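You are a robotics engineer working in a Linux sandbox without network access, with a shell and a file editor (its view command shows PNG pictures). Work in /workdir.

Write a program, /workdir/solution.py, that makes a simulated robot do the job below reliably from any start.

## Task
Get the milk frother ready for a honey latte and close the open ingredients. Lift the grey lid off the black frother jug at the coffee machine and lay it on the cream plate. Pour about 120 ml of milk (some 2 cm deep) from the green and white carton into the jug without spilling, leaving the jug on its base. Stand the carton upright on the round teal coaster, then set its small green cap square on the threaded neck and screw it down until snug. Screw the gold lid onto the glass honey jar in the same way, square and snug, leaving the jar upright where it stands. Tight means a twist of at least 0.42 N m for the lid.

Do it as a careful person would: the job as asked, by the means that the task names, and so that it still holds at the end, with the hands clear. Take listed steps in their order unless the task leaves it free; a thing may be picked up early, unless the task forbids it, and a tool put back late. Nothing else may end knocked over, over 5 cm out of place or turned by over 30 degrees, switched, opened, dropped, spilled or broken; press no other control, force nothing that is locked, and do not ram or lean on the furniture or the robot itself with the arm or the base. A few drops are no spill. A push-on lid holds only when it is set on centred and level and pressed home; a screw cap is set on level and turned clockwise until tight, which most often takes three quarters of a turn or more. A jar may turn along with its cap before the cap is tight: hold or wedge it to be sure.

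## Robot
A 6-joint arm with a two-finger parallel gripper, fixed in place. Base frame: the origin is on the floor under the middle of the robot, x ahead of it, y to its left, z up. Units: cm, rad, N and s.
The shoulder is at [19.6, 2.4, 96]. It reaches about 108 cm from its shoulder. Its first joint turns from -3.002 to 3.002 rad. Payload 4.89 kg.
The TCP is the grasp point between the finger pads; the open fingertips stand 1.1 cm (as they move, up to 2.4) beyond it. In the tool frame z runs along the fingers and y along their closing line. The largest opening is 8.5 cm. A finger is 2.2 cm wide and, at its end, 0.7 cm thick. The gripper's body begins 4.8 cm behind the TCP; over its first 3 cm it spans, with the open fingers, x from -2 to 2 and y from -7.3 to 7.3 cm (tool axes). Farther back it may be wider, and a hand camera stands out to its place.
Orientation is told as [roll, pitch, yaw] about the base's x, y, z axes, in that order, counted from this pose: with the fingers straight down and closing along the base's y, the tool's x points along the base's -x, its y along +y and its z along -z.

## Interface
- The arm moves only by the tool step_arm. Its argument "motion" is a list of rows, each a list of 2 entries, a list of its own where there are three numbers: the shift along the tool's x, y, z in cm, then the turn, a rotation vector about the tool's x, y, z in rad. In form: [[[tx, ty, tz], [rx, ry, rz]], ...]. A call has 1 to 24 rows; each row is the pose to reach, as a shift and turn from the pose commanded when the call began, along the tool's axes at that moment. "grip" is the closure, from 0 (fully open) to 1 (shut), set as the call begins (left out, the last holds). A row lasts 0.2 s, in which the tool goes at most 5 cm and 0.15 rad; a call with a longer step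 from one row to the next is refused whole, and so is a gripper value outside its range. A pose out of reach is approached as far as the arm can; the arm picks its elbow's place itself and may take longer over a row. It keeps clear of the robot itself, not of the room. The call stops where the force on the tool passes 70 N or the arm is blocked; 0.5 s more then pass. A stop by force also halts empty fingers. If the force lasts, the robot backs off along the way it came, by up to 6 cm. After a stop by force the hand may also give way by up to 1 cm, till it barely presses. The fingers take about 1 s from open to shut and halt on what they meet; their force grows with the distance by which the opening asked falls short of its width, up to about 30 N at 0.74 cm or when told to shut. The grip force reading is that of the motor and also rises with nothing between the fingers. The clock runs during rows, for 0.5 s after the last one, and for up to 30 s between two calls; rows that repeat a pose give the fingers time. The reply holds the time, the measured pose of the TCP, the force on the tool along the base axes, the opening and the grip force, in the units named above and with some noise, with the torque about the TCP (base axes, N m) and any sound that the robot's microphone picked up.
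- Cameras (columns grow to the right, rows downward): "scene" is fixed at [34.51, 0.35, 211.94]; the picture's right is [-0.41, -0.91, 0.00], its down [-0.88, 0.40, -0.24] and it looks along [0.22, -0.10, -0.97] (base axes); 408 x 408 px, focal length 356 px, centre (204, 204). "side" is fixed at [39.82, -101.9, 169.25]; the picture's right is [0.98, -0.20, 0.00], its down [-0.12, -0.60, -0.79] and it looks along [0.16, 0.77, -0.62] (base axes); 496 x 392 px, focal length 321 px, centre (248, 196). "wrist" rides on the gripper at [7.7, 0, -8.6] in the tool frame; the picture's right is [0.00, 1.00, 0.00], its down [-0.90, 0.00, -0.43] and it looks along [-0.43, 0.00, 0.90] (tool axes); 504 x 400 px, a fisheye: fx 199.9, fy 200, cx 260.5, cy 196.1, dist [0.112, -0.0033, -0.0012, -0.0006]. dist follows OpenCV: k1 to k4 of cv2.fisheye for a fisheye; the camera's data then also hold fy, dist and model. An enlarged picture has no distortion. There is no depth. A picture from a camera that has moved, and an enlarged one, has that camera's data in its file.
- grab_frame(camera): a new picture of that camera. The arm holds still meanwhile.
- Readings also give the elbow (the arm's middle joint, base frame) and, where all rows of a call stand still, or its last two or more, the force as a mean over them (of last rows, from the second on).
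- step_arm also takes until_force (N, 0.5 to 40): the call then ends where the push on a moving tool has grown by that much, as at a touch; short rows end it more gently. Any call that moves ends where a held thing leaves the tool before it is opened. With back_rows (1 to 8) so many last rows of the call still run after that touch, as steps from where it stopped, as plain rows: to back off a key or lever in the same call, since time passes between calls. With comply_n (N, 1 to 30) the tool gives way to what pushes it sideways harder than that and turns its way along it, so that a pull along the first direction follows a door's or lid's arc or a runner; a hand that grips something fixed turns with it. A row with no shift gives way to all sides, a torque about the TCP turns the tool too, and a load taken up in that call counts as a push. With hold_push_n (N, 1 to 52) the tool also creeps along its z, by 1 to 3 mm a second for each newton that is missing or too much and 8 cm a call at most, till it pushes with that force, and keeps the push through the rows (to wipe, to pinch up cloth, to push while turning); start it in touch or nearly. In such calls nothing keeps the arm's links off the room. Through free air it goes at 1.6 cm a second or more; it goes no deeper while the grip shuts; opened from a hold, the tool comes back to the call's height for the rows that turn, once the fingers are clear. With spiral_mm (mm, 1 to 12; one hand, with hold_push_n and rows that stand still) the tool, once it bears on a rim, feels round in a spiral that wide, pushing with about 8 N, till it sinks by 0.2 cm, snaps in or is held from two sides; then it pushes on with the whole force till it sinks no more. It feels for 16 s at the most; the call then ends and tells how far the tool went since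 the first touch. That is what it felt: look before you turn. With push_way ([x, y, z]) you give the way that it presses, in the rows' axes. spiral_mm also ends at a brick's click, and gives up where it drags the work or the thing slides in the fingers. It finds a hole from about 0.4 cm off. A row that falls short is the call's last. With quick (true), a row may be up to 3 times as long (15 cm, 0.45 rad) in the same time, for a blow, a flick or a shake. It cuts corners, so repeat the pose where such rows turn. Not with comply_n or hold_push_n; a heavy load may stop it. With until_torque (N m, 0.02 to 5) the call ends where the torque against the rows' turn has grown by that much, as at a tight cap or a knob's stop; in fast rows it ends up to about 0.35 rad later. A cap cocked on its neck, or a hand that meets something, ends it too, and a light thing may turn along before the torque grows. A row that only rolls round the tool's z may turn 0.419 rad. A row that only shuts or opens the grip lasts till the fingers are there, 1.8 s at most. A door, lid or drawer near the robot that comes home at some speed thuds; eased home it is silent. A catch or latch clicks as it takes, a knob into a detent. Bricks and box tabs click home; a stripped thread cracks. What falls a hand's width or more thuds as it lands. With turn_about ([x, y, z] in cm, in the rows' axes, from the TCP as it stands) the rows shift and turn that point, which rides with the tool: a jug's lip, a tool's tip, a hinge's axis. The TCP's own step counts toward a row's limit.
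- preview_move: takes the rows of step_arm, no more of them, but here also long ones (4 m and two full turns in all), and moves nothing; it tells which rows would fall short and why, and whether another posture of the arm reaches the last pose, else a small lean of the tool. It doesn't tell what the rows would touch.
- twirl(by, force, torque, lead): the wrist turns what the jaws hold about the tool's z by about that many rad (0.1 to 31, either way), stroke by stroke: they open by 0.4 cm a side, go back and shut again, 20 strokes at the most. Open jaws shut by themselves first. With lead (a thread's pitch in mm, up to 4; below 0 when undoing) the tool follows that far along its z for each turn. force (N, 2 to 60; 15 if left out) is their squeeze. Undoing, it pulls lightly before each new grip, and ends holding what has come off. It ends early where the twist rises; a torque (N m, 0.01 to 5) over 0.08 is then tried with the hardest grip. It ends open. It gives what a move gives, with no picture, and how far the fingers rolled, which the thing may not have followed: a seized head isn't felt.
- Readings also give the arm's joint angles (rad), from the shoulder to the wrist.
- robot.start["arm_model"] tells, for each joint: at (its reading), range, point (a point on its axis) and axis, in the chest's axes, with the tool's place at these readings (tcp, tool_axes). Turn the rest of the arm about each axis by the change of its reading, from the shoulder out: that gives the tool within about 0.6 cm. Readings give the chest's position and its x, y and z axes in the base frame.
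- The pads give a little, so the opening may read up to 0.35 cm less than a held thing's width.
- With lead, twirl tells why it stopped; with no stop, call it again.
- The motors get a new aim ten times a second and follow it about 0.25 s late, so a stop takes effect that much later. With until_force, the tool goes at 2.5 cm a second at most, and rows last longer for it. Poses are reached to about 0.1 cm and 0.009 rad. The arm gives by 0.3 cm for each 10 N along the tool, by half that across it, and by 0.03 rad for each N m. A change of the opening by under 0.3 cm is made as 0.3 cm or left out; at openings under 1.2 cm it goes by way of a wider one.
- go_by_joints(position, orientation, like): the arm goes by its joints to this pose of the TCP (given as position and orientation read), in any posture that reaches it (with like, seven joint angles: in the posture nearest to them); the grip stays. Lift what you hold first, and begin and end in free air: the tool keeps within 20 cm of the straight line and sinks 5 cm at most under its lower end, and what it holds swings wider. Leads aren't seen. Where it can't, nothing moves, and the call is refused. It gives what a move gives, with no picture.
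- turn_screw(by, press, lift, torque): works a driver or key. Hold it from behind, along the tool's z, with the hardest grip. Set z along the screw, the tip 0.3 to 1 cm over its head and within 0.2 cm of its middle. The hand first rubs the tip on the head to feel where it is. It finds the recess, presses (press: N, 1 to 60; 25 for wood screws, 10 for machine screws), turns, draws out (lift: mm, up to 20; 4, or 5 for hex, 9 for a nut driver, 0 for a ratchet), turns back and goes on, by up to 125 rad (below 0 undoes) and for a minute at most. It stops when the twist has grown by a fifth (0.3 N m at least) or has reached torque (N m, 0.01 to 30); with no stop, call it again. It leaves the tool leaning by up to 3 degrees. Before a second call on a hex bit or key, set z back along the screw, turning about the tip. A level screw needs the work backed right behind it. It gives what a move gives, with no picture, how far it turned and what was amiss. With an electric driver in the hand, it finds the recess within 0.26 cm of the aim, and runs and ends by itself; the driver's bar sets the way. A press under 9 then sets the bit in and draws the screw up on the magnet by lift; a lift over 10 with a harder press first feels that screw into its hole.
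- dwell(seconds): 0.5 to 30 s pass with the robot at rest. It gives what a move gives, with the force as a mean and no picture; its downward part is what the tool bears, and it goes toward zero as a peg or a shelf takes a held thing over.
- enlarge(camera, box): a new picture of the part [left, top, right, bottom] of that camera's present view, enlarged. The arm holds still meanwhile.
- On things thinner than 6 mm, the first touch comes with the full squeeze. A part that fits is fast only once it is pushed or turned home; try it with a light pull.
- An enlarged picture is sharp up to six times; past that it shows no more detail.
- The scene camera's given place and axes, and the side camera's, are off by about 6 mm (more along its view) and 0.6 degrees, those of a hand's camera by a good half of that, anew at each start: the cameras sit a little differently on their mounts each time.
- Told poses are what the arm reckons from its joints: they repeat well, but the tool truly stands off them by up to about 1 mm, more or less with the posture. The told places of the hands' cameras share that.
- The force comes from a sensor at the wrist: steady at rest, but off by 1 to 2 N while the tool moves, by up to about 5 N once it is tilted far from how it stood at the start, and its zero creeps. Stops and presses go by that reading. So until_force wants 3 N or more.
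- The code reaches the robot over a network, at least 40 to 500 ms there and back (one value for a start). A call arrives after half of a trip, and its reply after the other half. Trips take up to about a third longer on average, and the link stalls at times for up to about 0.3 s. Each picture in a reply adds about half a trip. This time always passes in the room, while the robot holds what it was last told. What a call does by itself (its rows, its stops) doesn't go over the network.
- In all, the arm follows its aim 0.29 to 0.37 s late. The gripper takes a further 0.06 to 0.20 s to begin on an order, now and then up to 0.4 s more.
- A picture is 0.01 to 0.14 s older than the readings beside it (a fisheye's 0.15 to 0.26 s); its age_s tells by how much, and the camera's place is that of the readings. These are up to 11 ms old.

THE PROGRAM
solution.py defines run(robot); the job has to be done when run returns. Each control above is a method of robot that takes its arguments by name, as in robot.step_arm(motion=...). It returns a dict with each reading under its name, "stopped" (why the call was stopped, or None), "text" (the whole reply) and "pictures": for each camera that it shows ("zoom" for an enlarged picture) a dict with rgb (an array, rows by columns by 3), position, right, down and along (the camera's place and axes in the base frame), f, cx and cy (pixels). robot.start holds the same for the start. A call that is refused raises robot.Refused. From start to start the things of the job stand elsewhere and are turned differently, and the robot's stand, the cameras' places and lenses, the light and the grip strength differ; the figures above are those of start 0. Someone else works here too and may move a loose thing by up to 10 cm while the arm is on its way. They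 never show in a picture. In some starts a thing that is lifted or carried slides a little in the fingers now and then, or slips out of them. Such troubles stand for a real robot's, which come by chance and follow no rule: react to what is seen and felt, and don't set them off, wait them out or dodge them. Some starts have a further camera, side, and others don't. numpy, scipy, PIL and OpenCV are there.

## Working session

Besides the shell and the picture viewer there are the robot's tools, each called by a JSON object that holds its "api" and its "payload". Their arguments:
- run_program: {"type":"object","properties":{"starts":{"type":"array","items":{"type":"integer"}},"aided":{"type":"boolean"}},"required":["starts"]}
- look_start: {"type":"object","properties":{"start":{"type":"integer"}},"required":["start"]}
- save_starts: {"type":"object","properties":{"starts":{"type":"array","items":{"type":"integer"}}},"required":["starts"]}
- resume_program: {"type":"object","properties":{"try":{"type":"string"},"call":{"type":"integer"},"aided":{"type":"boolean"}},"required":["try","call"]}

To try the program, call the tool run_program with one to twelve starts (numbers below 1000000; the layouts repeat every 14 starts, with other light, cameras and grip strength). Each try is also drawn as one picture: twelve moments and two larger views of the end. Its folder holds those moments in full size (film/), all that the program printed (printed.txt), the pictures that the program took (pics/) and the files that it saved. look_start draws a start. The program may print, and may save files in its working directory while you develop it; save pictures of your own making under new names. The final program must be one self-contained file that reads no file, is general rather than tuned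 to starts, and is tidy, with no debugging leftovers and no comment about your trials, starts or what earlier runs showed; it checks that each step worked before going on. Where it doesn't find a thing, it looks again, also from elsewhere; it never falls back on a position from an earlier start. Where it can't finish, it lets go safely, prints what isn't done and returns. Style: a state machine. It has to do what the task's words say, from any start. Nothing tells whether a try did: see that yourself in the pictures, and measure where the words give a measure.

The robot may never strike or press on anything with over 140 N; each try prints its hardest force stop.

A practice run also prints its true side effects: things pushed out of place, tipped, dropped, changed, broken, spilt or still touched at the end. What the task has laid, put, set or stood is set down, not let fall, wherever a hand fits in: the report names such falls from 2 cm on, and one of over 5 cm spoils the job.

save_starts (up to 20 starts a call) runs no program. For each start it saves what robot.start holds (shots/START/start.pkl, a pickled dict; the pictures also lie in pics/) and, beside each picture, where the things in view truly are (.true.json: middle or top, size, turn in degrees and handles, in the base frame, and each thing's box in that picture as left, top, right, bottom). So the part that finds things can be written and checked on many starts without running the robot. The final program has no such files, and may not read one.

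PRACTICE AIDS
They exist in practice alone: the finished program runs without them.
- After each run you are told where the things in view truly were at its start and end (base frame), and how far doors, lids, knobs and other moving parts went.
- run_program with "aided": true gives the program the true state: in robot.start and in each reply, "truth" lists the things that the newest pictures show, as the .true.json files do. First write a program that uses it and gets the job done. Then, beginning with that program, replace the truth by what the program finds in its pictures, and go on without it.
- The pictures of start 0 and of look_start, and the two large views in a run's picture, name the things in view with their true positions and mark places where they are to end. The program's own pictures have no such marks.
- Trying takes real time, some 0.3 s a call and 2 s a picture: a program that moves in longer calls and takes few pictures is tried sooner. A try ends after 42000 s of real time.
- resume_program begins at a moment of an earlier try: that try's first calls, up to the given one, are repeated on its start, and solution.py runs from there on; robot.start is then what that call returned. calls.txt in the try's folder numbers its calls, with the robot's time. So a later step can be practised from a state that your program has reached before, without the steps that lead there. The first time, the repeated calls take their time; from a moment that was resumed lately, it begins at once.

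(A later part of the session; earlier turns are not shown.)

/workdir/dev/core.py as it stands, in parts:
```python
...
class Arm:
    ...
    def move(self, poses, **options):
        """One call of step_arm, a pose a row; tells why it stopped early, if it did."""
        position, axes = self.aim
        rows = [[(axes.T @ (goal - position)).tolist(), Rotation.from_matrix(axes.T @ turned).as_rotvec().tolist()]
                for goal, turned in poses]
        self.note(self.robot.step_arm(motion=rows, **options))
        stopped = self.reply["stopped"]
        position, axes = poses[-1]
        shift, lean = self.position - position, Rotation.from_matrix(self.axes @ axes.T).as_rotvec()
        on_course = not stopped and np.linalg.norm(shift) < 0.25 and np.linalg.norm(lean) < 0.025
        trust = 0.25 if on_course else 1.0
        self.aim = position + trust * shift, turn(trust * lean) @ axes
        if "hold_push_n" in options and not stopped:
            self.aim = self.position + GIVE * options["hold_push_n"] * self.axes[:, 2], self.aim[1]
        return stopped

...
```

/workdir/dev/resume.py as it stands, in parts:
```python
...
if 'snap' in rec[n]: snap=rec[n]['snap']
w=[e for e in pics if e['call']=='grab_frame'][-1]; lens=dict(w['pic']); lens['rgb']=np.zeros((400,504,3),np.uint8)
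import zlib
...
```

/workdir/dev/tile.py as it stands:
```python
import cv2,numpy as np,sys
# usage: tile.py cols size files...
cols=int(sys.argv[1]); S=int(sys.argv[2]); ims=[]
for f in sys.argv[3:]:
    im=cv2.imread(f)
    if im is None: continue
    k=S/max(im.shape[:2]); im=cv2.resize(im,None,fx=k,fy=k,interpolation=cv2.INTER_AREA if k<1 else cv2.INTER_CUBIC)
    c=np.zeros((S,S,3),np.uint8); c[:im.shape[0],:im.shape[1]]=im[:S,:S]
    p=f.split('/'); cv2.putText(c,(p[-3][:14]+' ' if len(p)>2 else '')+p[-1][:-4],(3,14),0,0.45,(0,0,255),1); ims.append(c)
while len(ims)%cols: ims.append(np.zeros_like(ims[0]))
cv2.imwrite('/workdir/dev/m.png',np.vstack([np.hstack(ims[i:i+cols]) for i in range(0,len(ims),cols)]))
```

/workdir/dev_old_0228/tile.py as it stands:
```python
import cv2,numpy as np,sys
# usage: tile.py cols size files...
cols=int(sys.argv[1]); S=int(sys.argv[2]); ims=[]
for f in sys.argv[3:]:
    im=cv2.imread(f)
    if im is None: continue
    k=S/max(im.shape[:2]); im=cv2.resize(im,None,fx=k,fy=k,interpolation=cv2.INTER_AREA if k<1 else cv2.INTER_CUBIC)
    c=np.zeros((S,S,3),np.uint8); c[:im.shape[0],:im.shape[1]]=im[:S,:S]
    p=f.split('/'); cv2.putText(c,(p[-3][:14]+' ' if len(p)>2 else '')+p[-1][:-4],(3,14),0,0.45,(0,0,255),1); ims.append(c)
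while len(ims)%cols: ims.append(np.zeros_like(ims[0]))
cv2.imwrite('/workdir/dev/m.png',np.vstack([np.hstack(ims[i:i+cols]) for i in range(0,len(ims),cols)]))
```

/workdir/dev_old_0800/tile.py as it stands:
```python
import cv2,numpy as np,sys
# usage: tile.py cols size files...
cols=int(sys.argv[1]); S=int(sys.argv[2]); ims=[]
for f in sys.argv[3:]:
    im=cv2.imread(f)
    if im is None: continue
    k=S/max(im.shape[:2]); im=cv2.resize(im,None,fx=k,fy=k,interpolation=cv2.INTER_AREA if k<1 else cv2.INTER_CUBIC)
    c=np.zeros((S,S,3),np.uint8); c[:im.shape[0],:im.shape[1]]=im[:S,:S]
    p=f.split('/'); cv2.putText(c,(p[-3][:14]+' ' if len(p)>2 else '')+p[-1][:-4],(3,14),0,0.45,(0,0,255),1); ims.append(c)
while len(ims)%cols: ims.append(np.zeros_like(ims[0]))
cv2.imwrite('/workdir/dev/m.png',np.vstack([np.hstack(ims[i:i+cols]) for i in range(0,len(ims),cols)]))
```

View /workdir/dev/m.png

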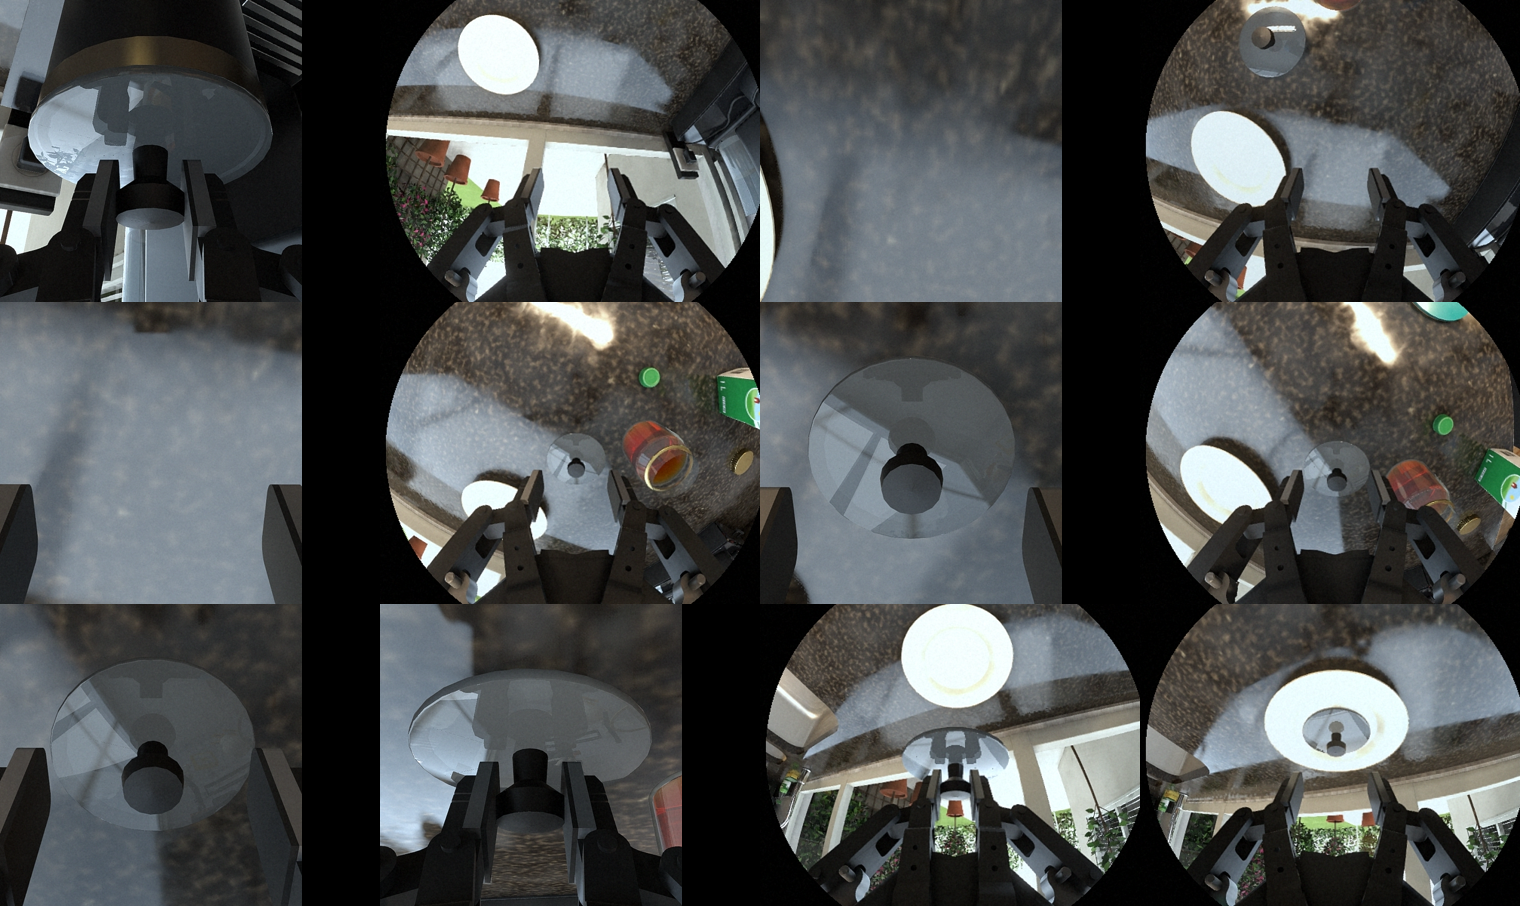

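View /workdir/dev/m2.png

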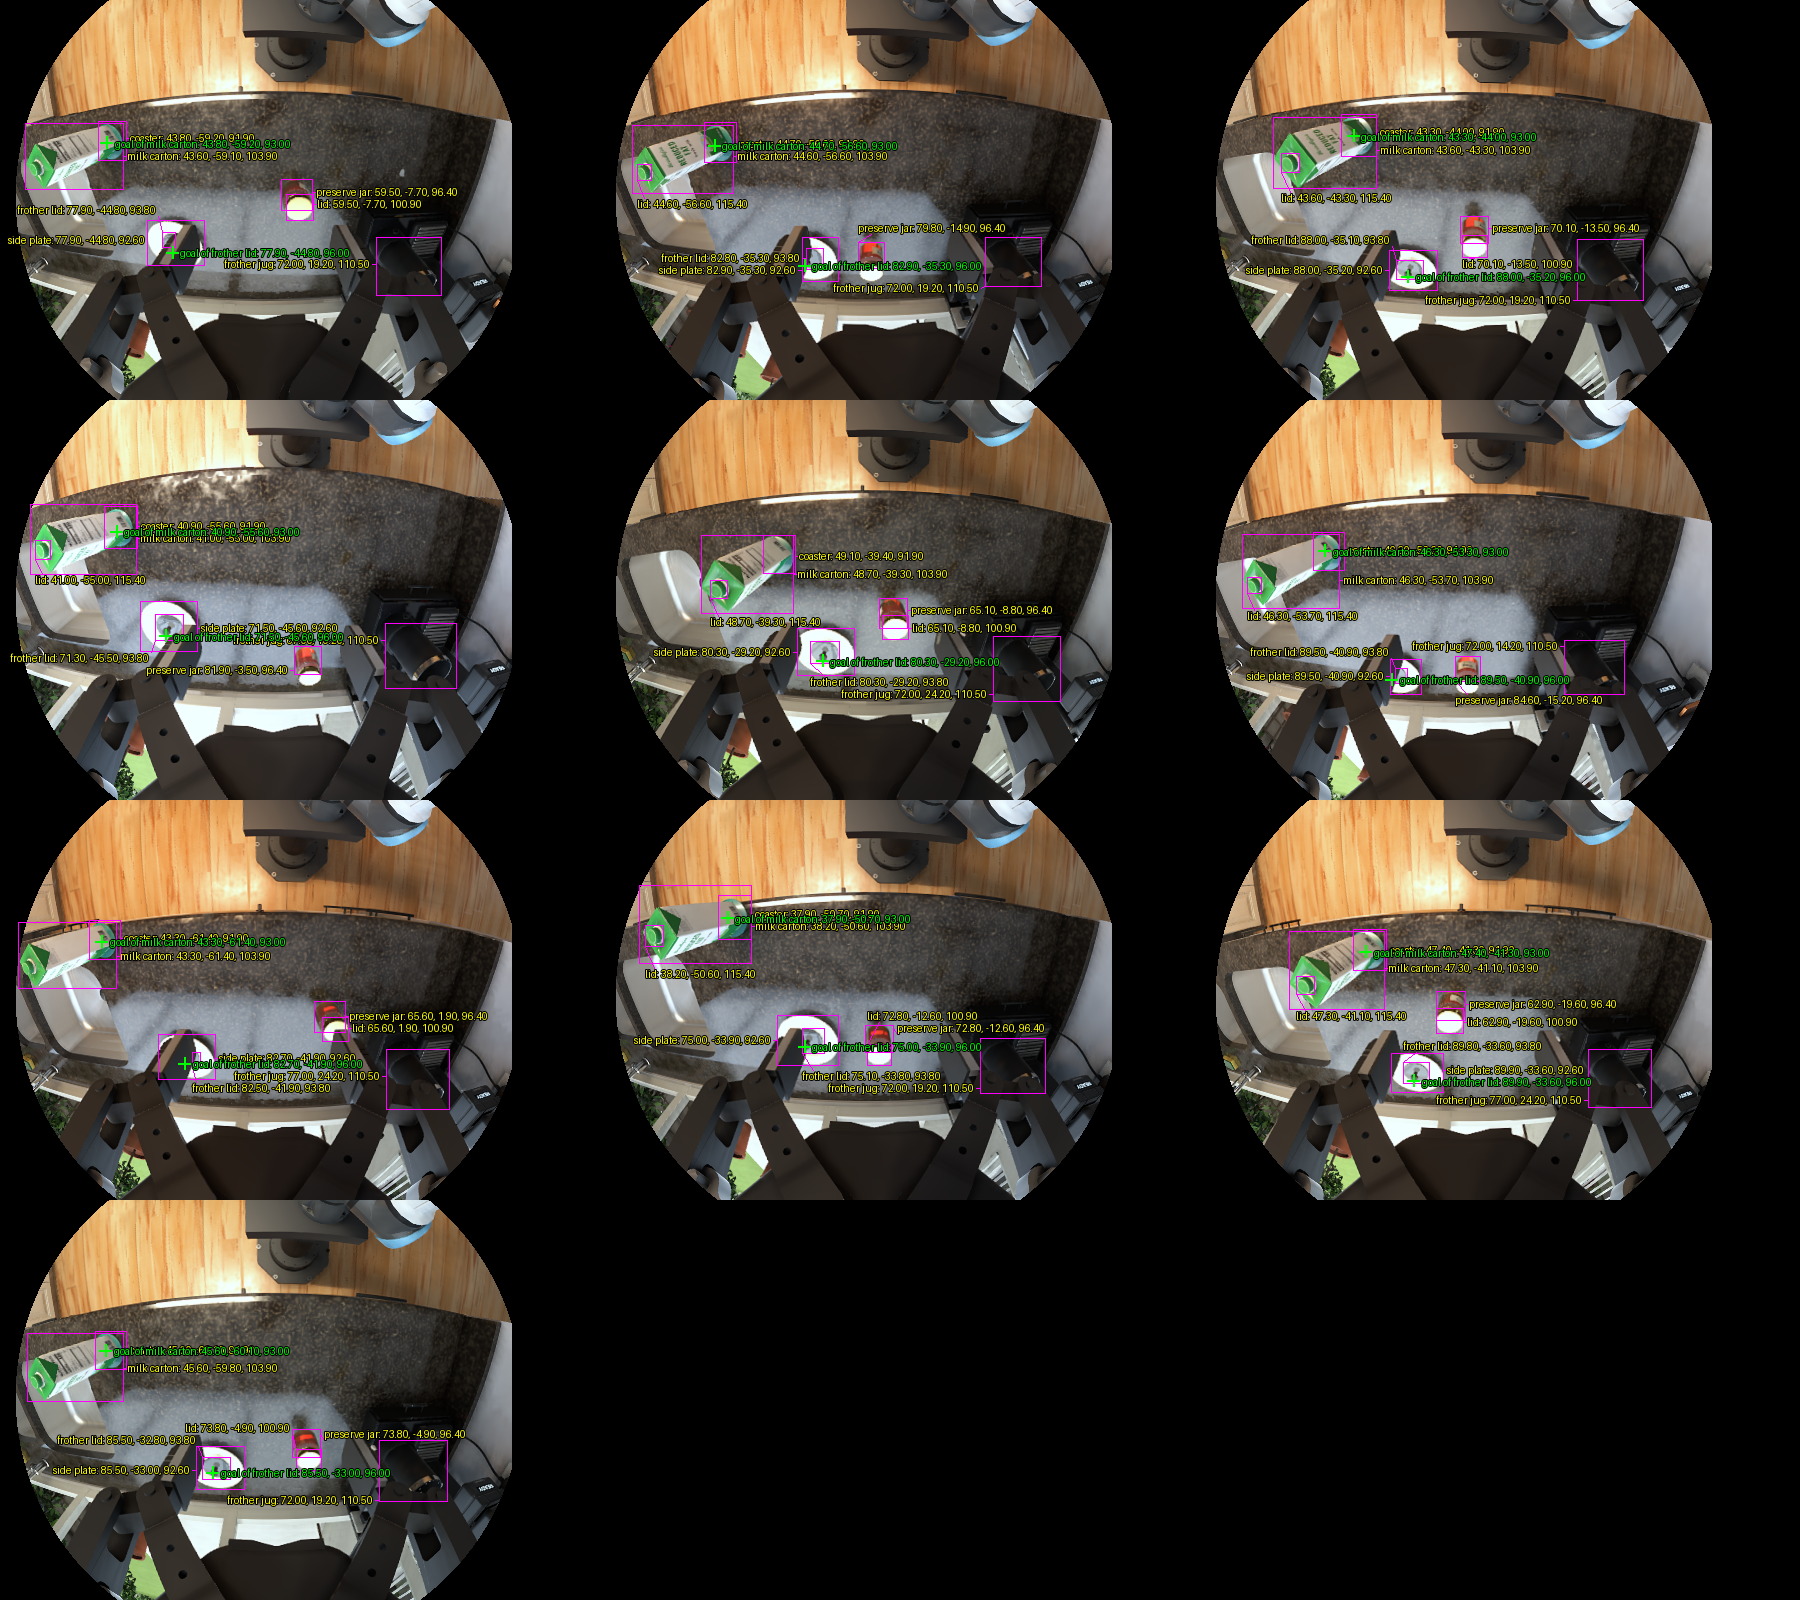

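{"api": "run_program", "payload": {"starts": [79,80,81,82,83,84,85,86,87,88,89,90]}}

```text
start 79: the program ran to its end; ended at 366 s after 204 calls; force stops 0; side effects: none; picture: runs/030_start79/film.png
truly, at the start (base frame, cm): frother lid middle [72.0, 19.2, 118.0], turned 0.0 degrees; side plate middle [85.0, -38.1, 92.6], turned 43.0 degrees; milk carton middle [58.3, -15.9, 103.1], turned -106.0 degrees; frother jug middle [72.0, 19.2, 110.5], turned 0.0 degrees; coaster middle [45.3, -41.8, 91.9], turned -23.0 degrees; preserve jar middle [61.9, 3.4, 96.4], turned 85.0 degrees; flower pitcher middle [52.9, 35.2, 164.8], turned -25.0 degrees; coffee machine lid middle [73.1, 32.8, 128.4], turned to -0.0 degrees (shut 0.0, open 80.0); coffee machine plug middle [68.5, 41.7, 123.5], turned 0.0 degrees
truly, at the end (base frame, cm): frother lid middle [84.9, -38.1, 93.8], turned -46.0 degrees; side plate middle [85.0, -38.1, 92.6], turned 43.0 degrees; milk carton middle [45.4, -41.7, 103.9], turned -141.0 degrees; frother jug middle [72.0, 19.2, 110.5], turned 0.0 degrees; coaster middle [45.3, -41.8, 91.9], turned -23.0 degrees; preserve jar middle [61.8, 3.4, 96.4], turned 79.0 degrees; lid middle [45.4, -41.7, 115.4], turned -100.0 degrees; lid middle [61.8, 3.4, 100.9], turned -68.0 degrees
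truly, parts that move: coffee machine lid turns from 0 (shut) to 80 (open) degrees: -0 at the start, -0 to -0 on the way, -0 at the end; brew button slides from 0 (shut) to 2 (open) mm: -0 at the start, -0 to -0 on the way, -0 at the end; cup size dial turns from -50 (shut) to 50 (open) degrees: -0 at the start, -0 to -0 on the way, 0 at the end; pod drawer slides from 0 (shut) to 240 (open) mm: 0.1 at the start, 0.1 to 0.1 on the way, 0.1 at the end; frother button slides from 0 (shut) to 2 (open) mm: -0 at the start, -0 to -0 on the way, -0 at the end; wash program dial turns from -90 (shut) to 45 (open) degrees: -90 at the start, -90 to -90 on the way, -90 at the end; coffee corner top drawer slides from 0 (shut) to 420 (open) mm: 0 at the start, 0 to 0 on the way, 0 at the end
Done. The jug holds 125 ml, and the gold lid took 0.57 N m.

start 80: the program ran to its end; ended at 361 s after 202 calls; force stops 0; side effects: none; picture: runs/030_start80/film.png
truly, at the start (base frame, cm): frother lid middle [67.0, 19.2, 118.0], turned 0.0 degrees; side plate middle [69.3, -34.2, 92.6], turned 16.0 degrees; milk carton middle [38.5, -21.4, 103.1], turned 18.0 degrees; frother jug middle [67.0, 19.2, 110.5], turned 0.0 degrees; coaster middle [37.5, -58.7, 91.9], turned -6.0 degrees; preserve jar middle [79.0, -16.4, 96.4], turned 94.0 degrees
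truly, at the end (base frame, cm): frother lid middle [69.2, -34.2, 93.8], turned -12.0 degrees; side plate middle [69.3, -34.2, 92.6], turned 16.0 degrees; milk carton middle [37.6, -58.8, 103.9], turned 23.0 degrees; frother jug middle [67.0, 19.2, 110.5], turned 0.0 degrees; coaster middle [37.5, -58.7, 91.9], turned -6.0 degrees; preserve jar middle [78.9, -16.4, 96.4], turned 88.0 degrees
truly, parts that move: coffee machine lid turns from 0 (shut) to 80 (open) degrees: -0 at the start, -0 to -0 on the way, -0 at the end; brew button slides from 0 (shut) to 2 (open) mm: -0 at the start, -0 to -0 on the way, -0 at the end; cup size dial turns from -50 (shut) to 50 (open) degrees: -0 at the start, -0 to -0 on the way, 0 at the end; wash program dial turns from -90 (shut) to 45 (open) degrees: -90 at the start, -90 to -90 on the way, -90 at the end; pod drawer slides from 0 (shut) to 240 (open) mm: 0.1 at the start, 0.1 to 0.1 on the way, 0.1 at the end; frother button slides from 0 (shut) to 2 (open) mm: -0 at the start, -0 to -0 on the way, -0 at the end; coffee corner top drawer slides from 0 (shut) to 420 (open) mm: 0 at the start, 0 to 0 on the way, 0 at the end
Done. The jug holds 111 ml, and the gold lid took 0.54 N m.

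start 81: the program ran to its end; ended at 385 s after 210 calls; force stops 0; side effects: none; picture: runs/030_start81/film.png
truly, at the start (base frame, cm): frother lid middle [72.0, 24.2, 118.0], turned 0.0 degrees; side plate middle [84.9, -35.7, 92.6], turned -30.0 degrees; milk carton middle [77.6, -16.6, 103.1], turned -127.0 degrees; frother jug middle [72.0, 24.2, 110.5], turned 0.0 degrees; coaster middle [52.4, -44.1, 91.9], turned 154.0 degrees; preserve jar middle [61.7, 1.9, 96.4], turned 35.0 degrees
truly, at the end (base frame, cm): frother lid middle [84.9, -35.6, 93.8], turned -53.0 degrees; side plate middle [84.9, -35.7, 92.6], turned -30.0 degrees; milk carton middle [52.4, -43.9, 103.9], turned 133.0 degrees; frother jug middle [72.0, 24.2, 110.5], turned 0.0 degrees; coaster middle [52.4, -44.1, 91.9], turned 153.0 degrees; preserve jar middle [61.1, 2.2, 96.4], turned 30.0 degrees; lid middle [52.4, -43.9, 115.4], turned -33.0 degrees; lid middle [61.1, 2.2, 100.9], turned -124.0 degrees
truly, parts that move: coffee machine lid turns from 0 (shut) to 80 (open) degrees: -0 at the start, -0 to -0 on the way, -0 at the end; brew button slides from 0 (shut) to 2 (open) mm: -0 at the start, -0 to -0 on the way, -0 at the end; cup size dial turns from -50 (shut) to 50 (open) degrees: -0 at the start, -0 to -0 on the way, 0 at the end; pod drawer slides from 0 (shut) to 240 (open) mm: 0.1 at the start, 0.1 to 0.1 on the way, 0.1 at the end; frother button slides from 0 (shut) to 2 (open) mm: -0 at the start, -0 to -0 on the way, -0 at the end; wash program dial turns from -90 (shut) to 45 (open) degrees: -90 at the start, -90 to -90 on the way, -90 at the end; dishwasher start button slides from 0 (shut) to 2 (open) mm: -0 at the start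, -0 to -0 on the way, -0 at the end; dishwasher cancel button slides from 0 (shut) to 2 (open) mm: -0 at the start, -0 to -0 on the way, -0 at the end
Done. The jug holds 103 ml, and the gold lid took 0.58 N m.

start 82: the program ran to its end; ended at 420 s after 206 calls; force stops 0; side effects: none; picture: runs/030_start82/film.png
truly, at the start (base frame, cm): frother lid middle [67.0, 19.2, 118.0], turned 0.0 degrees; side plate middle [69.1, -47.2, 92.6], turned 14.0 degrees; milk carton middle [56.2, 3.9, 103.1], turned -34.0 degrees; frother jug middle [67.0, 19.2, 110.5], turned 0.0 degrees; coaster middle [37.0, -48.4, 91.9], turned -122.0 degrees; preserve jar middle [76.6, -9.7, 96.4], turned -156.0 degrees; coffee machine lid middle [68.1, 32.8, 128.4], turned to -0.0 degrees (shut 0.0, open 80.0)
truly, at the end (base frame, cm): frother lid middle [69.0, -47.1, 93.8], turned -66.0 degrees; side plate middle [69.1, -47.2, 92.6], turned 14.0 degrees; milk carton middle [37.1, -48.4, 103.9], turned -157.0 degrees; frother jug middle [67.0, 19.2, 110.5], turned 0.0 degrees; coaster middle [37.0, -48.4, 91.9], turned -122.0 degrees; preserve jar middle [76.5, -9.8, 96.4], turned -166.0 degrees; lid middle [37.1, -48.4, 115.4], turned -41.0 degrees; lid middle [76.5, -9.8, 100.9], turned -41.0 degrees
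truly, parts that move: coffee machine lid turns from 0 (shut) to 80 (open) degrees: -0 at the start, -0 to -0 on the way, -0 at the end; brew button slides from 0 (shut) to 2 (open) mm: -0 at the start, -0 to -0 on the way, -0 at the end; cup size dial turns from -50 (shut) to 50 (open) degrees: -0 at the start, -0 to -0 on the way, 0 at the end; pod drawer slides from 0 (shut) to 240 (open) mm: 0.1 at the start, 0.1 to 0.2 on the way, 0.2 at the end; frother button slides from 0 (shut) to 2 (open) mm: -0 at the start, -0 to -0 on the way, -0 at the end; wash program dial turns from -90 (shut) to 45 (open) degrees: -90 at the start, -90 to -90 on the way, -90 at the end; coffee corner top drawer slides from 0 (shut) to 420 (open) mm: 0 at the start, 0 to 0 on the way, 0 at the end
Done. The jug holds 117 ml, and the gold lid took 0.53 N m.

start 83: the program ran to its end; ended at 366 s after 207 calls; force stops 0; side effects: none; picture: runs/030_start83/film.png
truly, at the start (base frame, cm): frother lid middle [72.0, 19.2, 118.0], turned 0.0 degrees; side plate middle [77.9, -44.8, 92.6], turned 44.0 degrees; milk carton middle [39.3, -31.3, 103.1], turned 3.0 degrees; frother jug middle [72.0, 19.2, 110.5], turned 0.0 degrees; coaster middle [43.8, -59.2, 91.9], turned -53.0 degrees; preserve jar middle [59.6, -7.8, 96.4], turned -144.0 degrees
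truly, at the end (base frame, cm): frother lid middle [77.9, -44.6, 93.8], turned -140.0 degrees; side plate middle [77.9, -44.8, 92.6], turned 44.0 degrees; milk carton middle [43.4, -58.9, 103.9], turned 122.0 degrees; frother jug middle [72.0, 19.2, 110.5], turned 0.0 degrees; coaster middle [43.8, -59.2, 91.9], turned -53.0 degrees; preserve jar middle [59.5, -7.8, 96.4], turned -149.0 degrees; lid middle [59.5, -7.8, 100.9], turned -109.0 degrees
truly, parts that move: coffee machine lid turns from 0 (shut) to 80 (open) degrees: -0 at the start, -0 to -0 on the way, -0 at the end; brew button slides from 0 (shut) to 2 (open) mm: -0 at the start, -0 to -0 on the way, -0 at the end; cup size dial turns from -50 (shut) to 50 (open) degrees: -0 at the start, -0 to -0 on the way, 0 at the end; pod drawer slides from 0 (shut) to 240 (open) mm: 0.1 at the start, 0.1 to 0.2 on the way, 0.2 at the end; wash program dial turns from -90 (shut) to 45 (open) degrees: -90 at the start, -90 to -90 on the way, -90 at the end; frother button slides from 0 (shut) to 2 (open) mm: -0 at the start, -0 to -0 on the way, -0 at the end; dishwasher cancel button slides from 0 (shut) to 2 (open) mm: -0 at the start, -0 to -0 on the way, -0 at the end; coffee corner top drawer slides from 0 (shut) to 420 (open) mm: 0 at the start, 0 to 0 on the way, 0 at the end
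Done. The jug holds 118 ml, and the gold lid took 0.57 N m.

start 84: the program ran to its end; ended at 551 s after 261 calls; force stops 0; side effects: none; picture: runs/030_start84/film.png
truly, at the start (base frame, cm): frother lid middle [72.0, 19.2, 118.0], turned 0.0 degrees; side plate middle [82.9, -35.3, 92.6], turned 76.0 degrees; milk carton middle [56.1, -22.1, 103.1], turned 87.0 degrees; frother jug middle [72.0, 19.2, 110.5], turned 0.0 degrees; coaster middle [44.7, -56.6, 91.9], turned 118.0 degrees; preserve jar middle [80.0, -14.9, 96.4], turned -137.0 degrees
truly, at the end (base frame, cm): frother lid middle [82.8, -35.3, 93.8], turned -9.0 degrees; side plate middle [82.9, -35.3, 92.6], turned 76.0 degrees; milk carton middle [44.5, -56.6, 103.9], turned 34.0 degrees; frother jug middle [72.0, 19.2, 110.5], turned 0.0 degrees; coaster middle [44.7, -56.6, 91.9], turned 118.0 degrees; preserve jar middle [80.0, -14.9, 96.4], turned -137.0 degrees; lid middle [48.0, 0.0, 92.2], turned 0.0 degrees
truly, parts that move: coffee machine lid turns from 0 (shut) to 80 (open) degrees: -0 at the start, -0 to -0 on the way, -0 at the end; brew button slides from 0 (shut) to 2 (open) mm: -0 at the start, -0 to -0 on the way, -0 at the end; cup size dial turns from -50 (shut) to 50 (open) degrees: -0 at the start, -0 to -0 on the way, 0 at the end; pod drawer slides from 0 (shut) to 240 (open) mm: 0.1 at the start, 0.1 to 0.2 on the way, 0.2 at the end; frother button slides from 0 (shut) to 2 (open) mm: -0 at the start, -0 to -0 on the way, -0 at the end; dishwasher cancel button slides from 0 (shut) to 2 (open) mm: -0 at the start, -0 to -0 on the way, -0 at the end; dishwasher start button slides from 0 (shut) to 2 (open) mm: -0 at the start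, -0 to -0 on the way, -0 at the end
screw_cap: the cap had slid sideways in the fingers
screw_cap: the arm was stopped in row 17: the held thing left the tool; the commanded pose is now the measured one
screw_cap: the cap doesn't go over the neck
screw_cap: the cap doesn't go over the neck
screw_cap: the cap doesn't go over the neck
Not done: screw the cap onto the carton; screw the gold lid tight onto the jar. The jug holds 111 ml, and the gold lid took 0.00 N m.

start 85: the program ran to its end; ended at 406 s after 250 calls; force stops 0; side effects: none; picture: runs/030_start85/film.png
truly, at the start (base frame, cm): frother lid middle [72.0, 19.2, 118.0], turned 0.0 degrees; side plate middle [88.0, -35.2, 92.6], turned 109.0 degrees; milk carton middle [51.4, -15.5, 103.1], turned 113.0 degrees; frother jug middle [72.0, 19.2, 110.5], turned 0.0 degrees; coaster middle [43.3, -44.0, 91.9], turned 111.0 degrees; preserve jar middle [70.2, -13.4, 96.4], turned -123.0 degrees
truly, at the end (base frame, cm): frother lid middle [87.8, -35.2, 93.8], turned -57.0 degrees; side plate middle [88.0, -35.2, 92.6], turned 109.0 degrees; milk carton middle [43.1, -44.0, 103.9], turned 37.0 degrees; frother jug middle [72.0, 19.2, 110.5], turned 0.0 degrees; coaster middle [43.3, -44.0, 91.9], turned 111.0 degrees; preserve jar middle [70.1, -13.4, 96.4], turned -127.0 degrees; lid middle [43.1, -44.0, 115.4], turned -37.0 degrees; lid middle [70.1, -13.4, 100.9], turned -46.0 degrees
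truly, parts that move: coffee machine lid turns from 0 (shut) to 80 (open) degrees: -0 at the start, -0 to -0 on the way, -0 at the end; brew button slides from 0 (shut) to 2 (open) mm: -0 at the start, -0 to -0 on the way, -0 at the end; cup size dial turns from -50 (shut) to 50 (open) degrees: -0 at the start, -0 to -0 on the way, 0 at the end; pod drawer slides from 0 (shut) to 240 (open) mm: 0.1 at the start, 0.1 to 0.1 on the way, 0.1 at the end; frother button slides from 0 (shut) to 2 (open) mm: -0 at the start, -0 to -0 on the way, -0 at the end; dishwasher start button slides from 0 (shut) to 2 (open) mm: -0 at the start, -0 to -0 on the way, -0 at the end; coffee corner top drawer slides from 0 (shut) to 420 (open) mm: 0 at the start, 0 to 0 on the way, 0 at the end
screw_cap: the cap doesn't go over the neck
Done. The jug holds 117 ml, and the gold lid took 0.54 N m.

start 86: the program ran to its end; ended at 413 s after 215 calls; force stops 0; side effects: none; picture: runs/030_start86/film.png
truly, at the start (base frame, cm): frother lid middle [67.0, 19.2, 118.0], turned 0.0 degrees; side plate middle [71.5, -45.6, 92.6], turned 20.0 degrees; milk carton middle [57.6, -25.4, 103.1], turned -173.0 degrees; frother jug middle [67.0, 19.2, 110.5], turned 0.0 degrees; coaster middle [40.9, -55.6, 91.9], turned 88.0 degrees; preserve jar middle [81.8, -3.4, 96.4], turned -148.0 degrees
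truly, at the end (base frame, cm): frother lid middle [71.4, -45.7, 93.8], turned -34.0 degrees; side plate middle [71.5, -45.6, 92.6], turned 20.0 degrees; milk carton middle [40.8, -55.4, 103.9], turned 116.0 degrees; frother jug middle [67.0, 19.2, 110.5], turned 0.0 degrees; coaster middle [40.9, -55.6, 91.9], turned 88.0 degrees; preserve jar middle [81.7, -3.4, 96.4], turned -153.0 degrees; lid middle [40.8, -55.4, 115.4], turned -46.0 degrees
truly, parts that move: coffee machine lid turns from 0 (shut) to 80 (open) degrees: -0 at the start, -0 to -0 on the way, -0 at the end; brew button slides from 0 (shut) to 2 (open) mm: -0 at the start, -0 to -0 on the way, -0 at the end; cup size dial turns from -50 (shut) to 50 (open) degrees: -0 at the start, -0 to -0 on the way, 0 at the end; pod drawer slides from 0 (shut) to 240 (open) mm: 0.1 at the start, 0.1 to 0.2 on the way, 0.2 at the end; frother button slides from 0 (shut) to 2 (open) mm: -0 at the start, -0 to -0 on the way, -0 at the end; coffee corner top drawer slides from 0 (shut) to 420 (open) mm: 0 at the start, 0 to 0 on the way, 0 at the end
Done. The jug holds 113 ml, and the gold lid took 0.54 N m.

start 87: the program ran to its end; ended at 356 s after 207 calls; force stops 0; side effects: none; picture: runs/030_start87/film.png
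truly, at the start (base frame, cm): frother lid middle [72.0, 24.2, 118.0], turned 0.0 degrees; side plate middle [80.3, -29.2, 92.6], turned -160.0 degrees; milk carton middle [43.2, -9.0, 103.1], turned -120.0 degrees; frother jug middle [72.0, 24.2, 110.5], turned 0.0 degrees; coaster middle [49.1, -39.4, 91.9], turned 167.0 degrees; preserve jar middle [65.2, -8.7, 96.4], turned 15.0 degrees; flower pitcher middle [52.9, 40.2, 164.8], turned -25.0 degrees
truly, at the end (base frame, cm): frother lid middle [80.4, -29.3, 93.8], turned -51.0 degrees; side plate middle [80.3, -29.2, 92.6], turned -160.0 degrees; milk carton middle [48.9, -39.6, 103.9], turned 134.0 degrees; frother jug middle [72.0, 24.2, 110.5], turned 0.0 degrees; coaster middle [49.1, -39.4, 91.9], turned 167.0 degrees; preserve jar middle [65.1, -8.8, 96.4], turned 10.0 degrees; lid middle [48.9, -39.6, 115.4], turned 50.0 degrees; lid middle [65.1, -8.8, 100.9], turned -54.0 degrees
truly, parts that move: frother button slides from 0 (shut) to 2 (open) mm: -0 at the start, -0 to -0 on the way, -0 at the end; coffee machine lid turns from 0 (shut) to 80 (open) degrees: -0 at the start, -0 to -0 on the way, -0 at the end; brew button slides from 0 (shut) to 2 (open) mm: -0 at the start, -0 to -0 on the way, -0 at the end; cup size dial turns from -50 (shut) to 50 (open) degrees: -0 at the start, -0 to -0 on the way, 0 at the end; wash program dial turns from -90 (shut) to 45 (open) degrees: -90 at the start, -90 to -90 on the way, -90 at the end; dishwasher start button slides from 0 (shut) to 2 (open) mm: -0 at the start, -0 to -0 on the way, -0 at the end; dishwasher cancel button slides from 0 (shut) to 2 (open) mm: -0 at the start, -0 to -0 on the way, -0 at the end; coffee corner top drawer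 slides from 0 (shut) to 420 (open) mm: 0 at the start, 0 to 0 on the way, 0 at the end
Done. The jug holds 120 ml, and the gold lid took 0.59 N m.

start 88: the program ran to its end; ended at 358 s after 204 calls; force stops 0; side effects: none; picture: runs/030_start88/film.png
truly, at the start (base frame, cm): frother lid middle [72.0, 14.2, 118.0], turned 0.0 degrees; side plate middle [89.5, -40.9, 92.6], turned -176.0 degrees; milk carton middle [73.5, -9.4, 103.1], turned -4.0 degrees; frother jug middle [72.0, 14.2, 110.5], turned 0.0 degrees; coaster middle [46.3, -53.3, 91.9], turned 105.0 degrees; preserve jar middle [84.7, -15.1, 96.4], turned -86.0 degrees
truly, at the end (base frame, cm): frother lid middle [89.5, -40.8, 93.8], turned -55.0 degrees; side plate middle [89.5, -40.9, 92.6], turned -177.0 degrees; milk carton middle [46.3, -53.0, 103.9], turned -55.0 degrees; frother jug middle [72.0, 14.2, 110.5], turned 0.0 degrees; coaster middle [46.3, -53.3, 91.9], turned 104.0 degrees; preserve jar middle [84.6, -15.1, 96.4], turned -90.0 degrees; lid middle [46.3, -53.0, 115.4], turned -34.0 degrees
truly, parts that move: coffee machine lid turns from 0 (shut) to 80 (open) degrees: -0 at the start, -0 to -0 on the way, -0 at the end; brew button slides from 0 (shut) to 2 (open) mm: -0 at the start, -0 to -0 on the way, -0 at the end; cup size dial turns from -50 (shut) to 50 (open) degrees: -0 at the start, -0 to -0 on the way, 0 at the end; pod drawer slides from 0 (shut) to 240 (open) mm: 0.1 at the start, 0.1 to 0.2 on the way, 0.2 at the end; coffee corner top drawer slides from 0 (shut) to 420 (open) mm: 0 at the start, 0 to 0 on the way, 0 at the end; frother button slides from 0 (shut) to 2 (open) mm: -0 at the start, -0 to -0 on the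 way, -0 at the end; dishwasher start button slides from 0 (shut) to 2 (open) mm: -0 at the start, -0 to -0 on the way, -0 at the end; dishwasher cancel button slides from 0 (shut) to 2 (open) mm: -0 at the start, -0 to -0 on the way, -0 at the end
Done. The jug holds 118 ml, and the gold lid took 0.53 N m.

start 89: the program ran to its end; ended at 388 s after 210 calls; force stops 0; side effects: none; picture: runs/030_start89/film.png
truly, at the start (base frame, cm): frother lid middle [77.0, 24.2, 118.0], turned 0.0 degrees; side plate middle [82.7, -41.9, 92.6], turned -126.0 degrees; milk carton middle [65.5, -21.8, 103.1], turned -19.0 degrees; frother jug middle [77.0, 24.2, 110.5], turned 0.0 degrees; coaster middle [43.3, -61.4, 91.9], turned -6.0 degrees; preserve jar middle [65.6, 1.9, 96.4], turned 131.0 degrees
truly, at the end (base frame, cm): frother lid middle [82.8, -42.0, 93.8], turned -23.0 degrees; side plate middle [82.7, -41.9, 92.6], turned -126.0 degrees; milk carton middle [43.1, -61.5, 103.9], turned -62.0 degrees; frother jug middle [77.0, 24.2, 110.5], turned 0.0 degrees; coaster middle [43.3, -61.4, 91.9], turned -6.0 degrees; preserve jar middle [65.4, 1.8, 96.4], turned 123.0 degrees; lid middle [65.4, 1.8, 100.9], turned -134.0 degrees
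truly, parts that move: coffee machine lid turns from 0 (shut) to 80 (open) degrees: -0 at the start, -0 to -0 on the way, -0 at the end; cup size dial turns from -50 (shut) to 50 (open) degrees: -0 at the start, -0 to -0 on the way, 0 at the end; pod drawer slides from 0 (shut) to 240 (open) mm: 0.1 at the start, 0.1 to 0.1 on the way, 0.1 at the end; frother button slides from 0 (shut) to 2 (open) mm: -0 at the start, -0 to -0 on the way, -0 at the end; dishwasher cancel button slides from 0 (shut) to 2 (open) mm: -0 at the start, -0 to -0 on the way, -0 at the end; wash program dial turns from -90 (shut) to 45 (open) degrees: -90 at the start, -90 to -90 on the way, -90 at the end; coffee corner top drawer slides from 0 (shut) to 420 (open) mm: 0 at the start, 0 to 0 on the way, 0 at the end
Done. The jug holds 123 ml, and the gold lid took 0.55 N m.

start 90: the program ran to its end; ended at 349 s after 204 calls; force stops 0; side effects: none; picture: runs/030_start90/film.png
truly, at the start (base frame, cm): frother lid middle [72.0, 19.2, 118.0], turned 0.0 degrees; side plate middle [75.0, -33.9, 92.6], turned 64.0 degrees; milk carton middle [49.7, -9.4, 103.1], turned 24.0 degrees; frother jug middle [72.0, 19.2, 110.5], turned 0.0 degrees; coaster middle [37.9, -50.7, 91.9], turned 177.0 degrees; preserve jar middle [73.0, -12.4, 96.4], turned 67.0 degrees
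truly, at the end (base frame, cm): frother lid middle [74.9, -33.9, 93.8], turned -44.0 degrees; side plate middle [75.0, -33.9, 92.6], turned 64.0 degrees; milk carton middle [37.6, -50.6, 103.9], turned -60.0 degrees; frother jug middle [72.0, 19.2, 110.5], turned 0.0 degrees; coaster middle [37.9, -50.7, 91.9], turned 177.0 degrees; preserve jar middle [72.8, -12.5, 96.4], turned 61.0 degrees; lid middle [37.6, -50.6, 115.4], turned -51.0 degrees; lid middle [72.8, -12.5, 100.9], turned -39.0 degrees
truly, parts that move: coffee machine lid turns from 0 (shut) to 80 (open) degrees: -0 at the start, -0 to -0 on the way, -0 at the end; brew button slides from 0 (shut) to 2 (open) mm: -0 at the start, -0 to -0 on the way, -0 at the end; cup size dial turns from -50 (shut) to 50 (open) degrees: -0 at the start, -0 to -0 on the way, 0 at the end; wash program dial turns from -90 (shut) to 45 (open) degrees: -90 at the start, -90 to -90 on the way, -90 at the end; pod drawer slides from 0 (shut) to 240 (open) mm: 0.1 at the start, 0.1 to 0.1 on the way, 0.1 at the end; frother button slides from 0 (shut) to 2 (open) mm: -0 at the start, -0 to -0 on the way, -0 at the end; coffee corner top drawer slides from 0 (shut) to 420 (open) mm: 0 at the start, 0 to 0 on the way, 0 at the end; dishwasher start button slides from 0 (shut) to 2 (open) mm: -0 at the start, -0 to -0 on the way, -0 at the end
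Done. The jug holds 111 ml, and the gold lid took 0.55 N m.
```

```bash
cd /workdir; ls runs/030_start84/pics/*.png | xargs -n1 basename | sed 's/.png//' | tr '\n' ' '; echo; sed -n 118,262p runs/030_start84/calls.txt | sed 's/step_arm/S/; s/ s / /; s/enlarge/Z/; s/grab_frame/G/' | tr '\n' ';'; echo; ls runs/030_start85/pics/*.png | xargs -n1 basename | sed 's/.png//' | tr '\n' ' '
```

```text
000_scene 000_side 000_wrist 002_wrist 005_wrist 007_wrist 010_wrist 012_wrist 014_zoom 016_zoom 019_zoom 022_zoom 027_wrist 028_zoom 034_zoom 038_wrist 039_zoom 041_zoom 048_wrist 049_zoom 053_wrist 054_zoom 056_zoom 069_wrist 075_wrist 087_wrist 090_wrist 093_wrist 105_wrist 108_wrist 109_zoom 112_wrist 118_wrist 121_wrist 122_zoom 124_wrist 125_zoom 126_zoom 130_wrist 131_zoom 132_zoom 138_wrist 139_zoom 142_zoom 145_zoom 151_zoom 154_wrist 155_zoom 159_zoom 161_zoom 173_wrist 174_zoom 176_zoom 179_zoom 185_zoom 193_wrist 194_zoom 196_wrist 197_zoom 199_zoom 203_zoom 208_zoom 213_wrist 214_zoom 217_zoom 219_zoom 224_zoom 228_zoom 232_zoom 237_zoom 242_wrist 243_zoom 247_zoom 249_zoom 253_zoom 257_zoom 262_zoom 266_zoom 272_wrist 273_zoom 276_zoom 278_zoom 282_zoom 287_zoom 291_zoom 295_zoom 
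118 240.3 S;119 244.6 S;120 246.4 S;121 246.9 Z;122 249.6 S;123 254.5 S;124 255.0 G;125 255.6 Z;126 261.4 S;127 263.9 S;128 264.3 Z;129 268.4 S;130 268.8 Z;131 274.8 S;132 279.6 S;133 281.9 S;134 286.5 S;135 288.6 S;136 291.6 S;137 293.0 S;138 294.8 S;139 297.1 S;140 297.5 G;141 298.1 Z;142 300.9 S;143 301.3 Z;144 305.0 S;145 307.1 S;146 307.5 Z;147 309.2 S;148 310.9 S;149 315.1 S;150 317.0 S;151 317.4 Z;152 320.1 S;153 324.6 S;154 326.1 S;155 328.4 S;156 330.1 S;157 332.4 S;158 332.8 G;159 333.5 Z;160 335.9 S;161 336.3 G;162 337.1 Z;163 339.9 S;164 340.4 Z;165 344.1 S;166 345.9 S;167 346.4 Z;168 348.1 S;169 349.9 S;170 354.2 S;171 356.1 S;172 356.5 Z;173 359.2 S;174 364.9 S;175 367.3 S;176 367.7 G;177 368.4 Z;178 374.1 S;179 376.6 S;180 377.1 Z;181 381.2 S;182 381.6 Z;183 384.2 S;184 385.9 S;185 387.8 S;186 388.2 Z;187 390.3 S;188 393.1 S;189 395.0 S;190 395.4 Z;191 397.5 S;192 400.3 S;193 402.2 S;194 402.6 Z;195 404.7 S;196 407.3 S;197 409.2 S;198 409.6 Z;199 411.4 S;200 414.2 S;201 419.9 S;202 424.4 S;203 424.8 G;204 425.4 Z;205 431.1 S;206 433.6 S;207 434.1 Z;208 438.2 S;209 438.6 Z;210 441.2 S;211 442.9 S;212 444.8 S;213 445.2 Z;214 447.3 S;215 450.1 S;216 452.0 S;217 452.4 Z;218 454.5 S;219 457.3 S;220 459.2 S;221 459.6 Z;222 461.7 S;223 464.5 S;224 466.4 S;225 466.8 Z;226 468.5 S;227 471.4 S;228 476.9 S;229 481.4 S;230 481.8 G;231 482.5 Z;232 488.2 S;233 490.7 S;234 491.1 Z;235 495.3 S;236 495.7 Z;237 498.3 S;238 500.0 S;239 501.9 S;240 502.3 Z;241 504.4 S;242 507.1 S;243 509.0 S;244 509.4 Z;245 511.5 S;246 514.2 S;247 516.1 S;248 516.6 Z;249 518.7 S;250 521.3 S;251 523.2 S;252 523.7 Z;253 525.4 S;254 528.2 S;255 533.8 S;256 536.7 S;257 538.8 S;258 542.8 S;259 544.6 S;260 547.5 S;261 551.2 S;
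000_scene 000_side 000_wrist 002_wrist 005_wrist 007_wrist 010_wrist 012_wrist 013_zoom 016_zoom 018_zoom 021_zoom 026_wrist 027_zoom 032_zoom 036_wrist 037_zoom 040_zoom 046_wrist 047_zoom 051_wrist 052_zoom 053_zoom 066_wrist 072_wrist 084_wrist 087_wrist 089_wrist 103_wrist 105_wrist 106_zoom 109_wrist 115_wrist 117_wrist 118_zoom 121_wrist 122_zoom 123_zoom 126_wrist 127_zoom 128_zoom 135_wrist 136_zoom 138_zoom 142_zoom 147_zoom 151_wrist 152_zoom 156_zoom 158_zoom 162_zoom 167_zoom 171_zoom 176_zoom 182_wrist 183_zoom 186_zoom 188_zoom 193_zoom 197_zoom 202_zoom 207_zoom 227_wrist 228_zoom 230_zoom 234_zoom 239_zoom 242_wrist 243_zoom 247_zoom 249_zoom 253_zoom 259_zoom 277_wrist 278_zoom 
```

View /workdir/runs/030_start84/film.png

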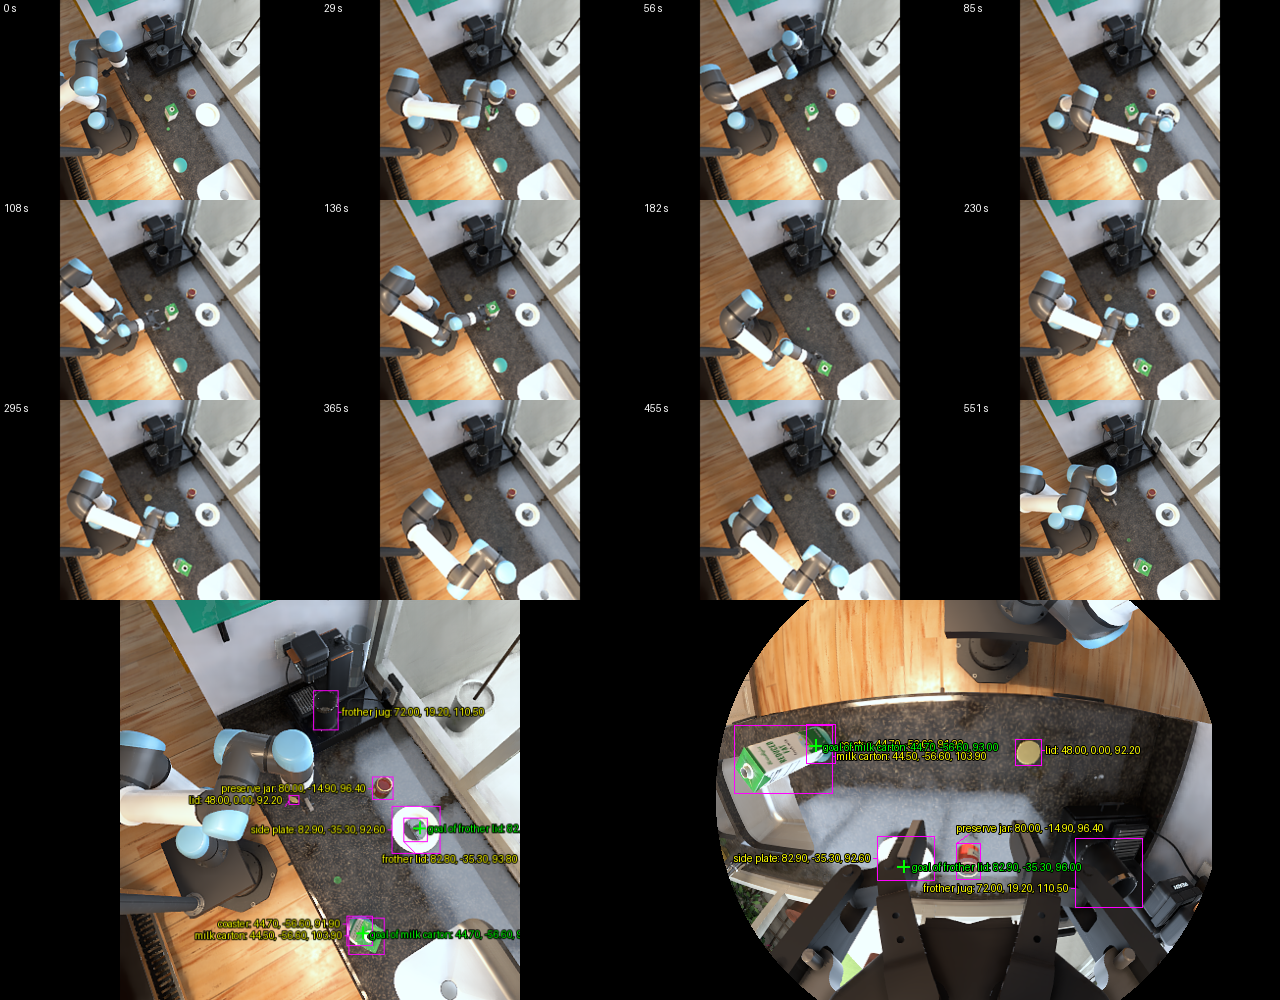

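```bash
cd /workdir/runs/030_start84/pics; python /workdir/dev/tile.py 6 300 $(for n in 139 142 145 151 161 174 179 185 194 197 199 203 208 214 217 219 224 228 232 237 249 253 278 295; do echo $PWD/${n}_zoom.png; done)
```

```text
(no output)
```

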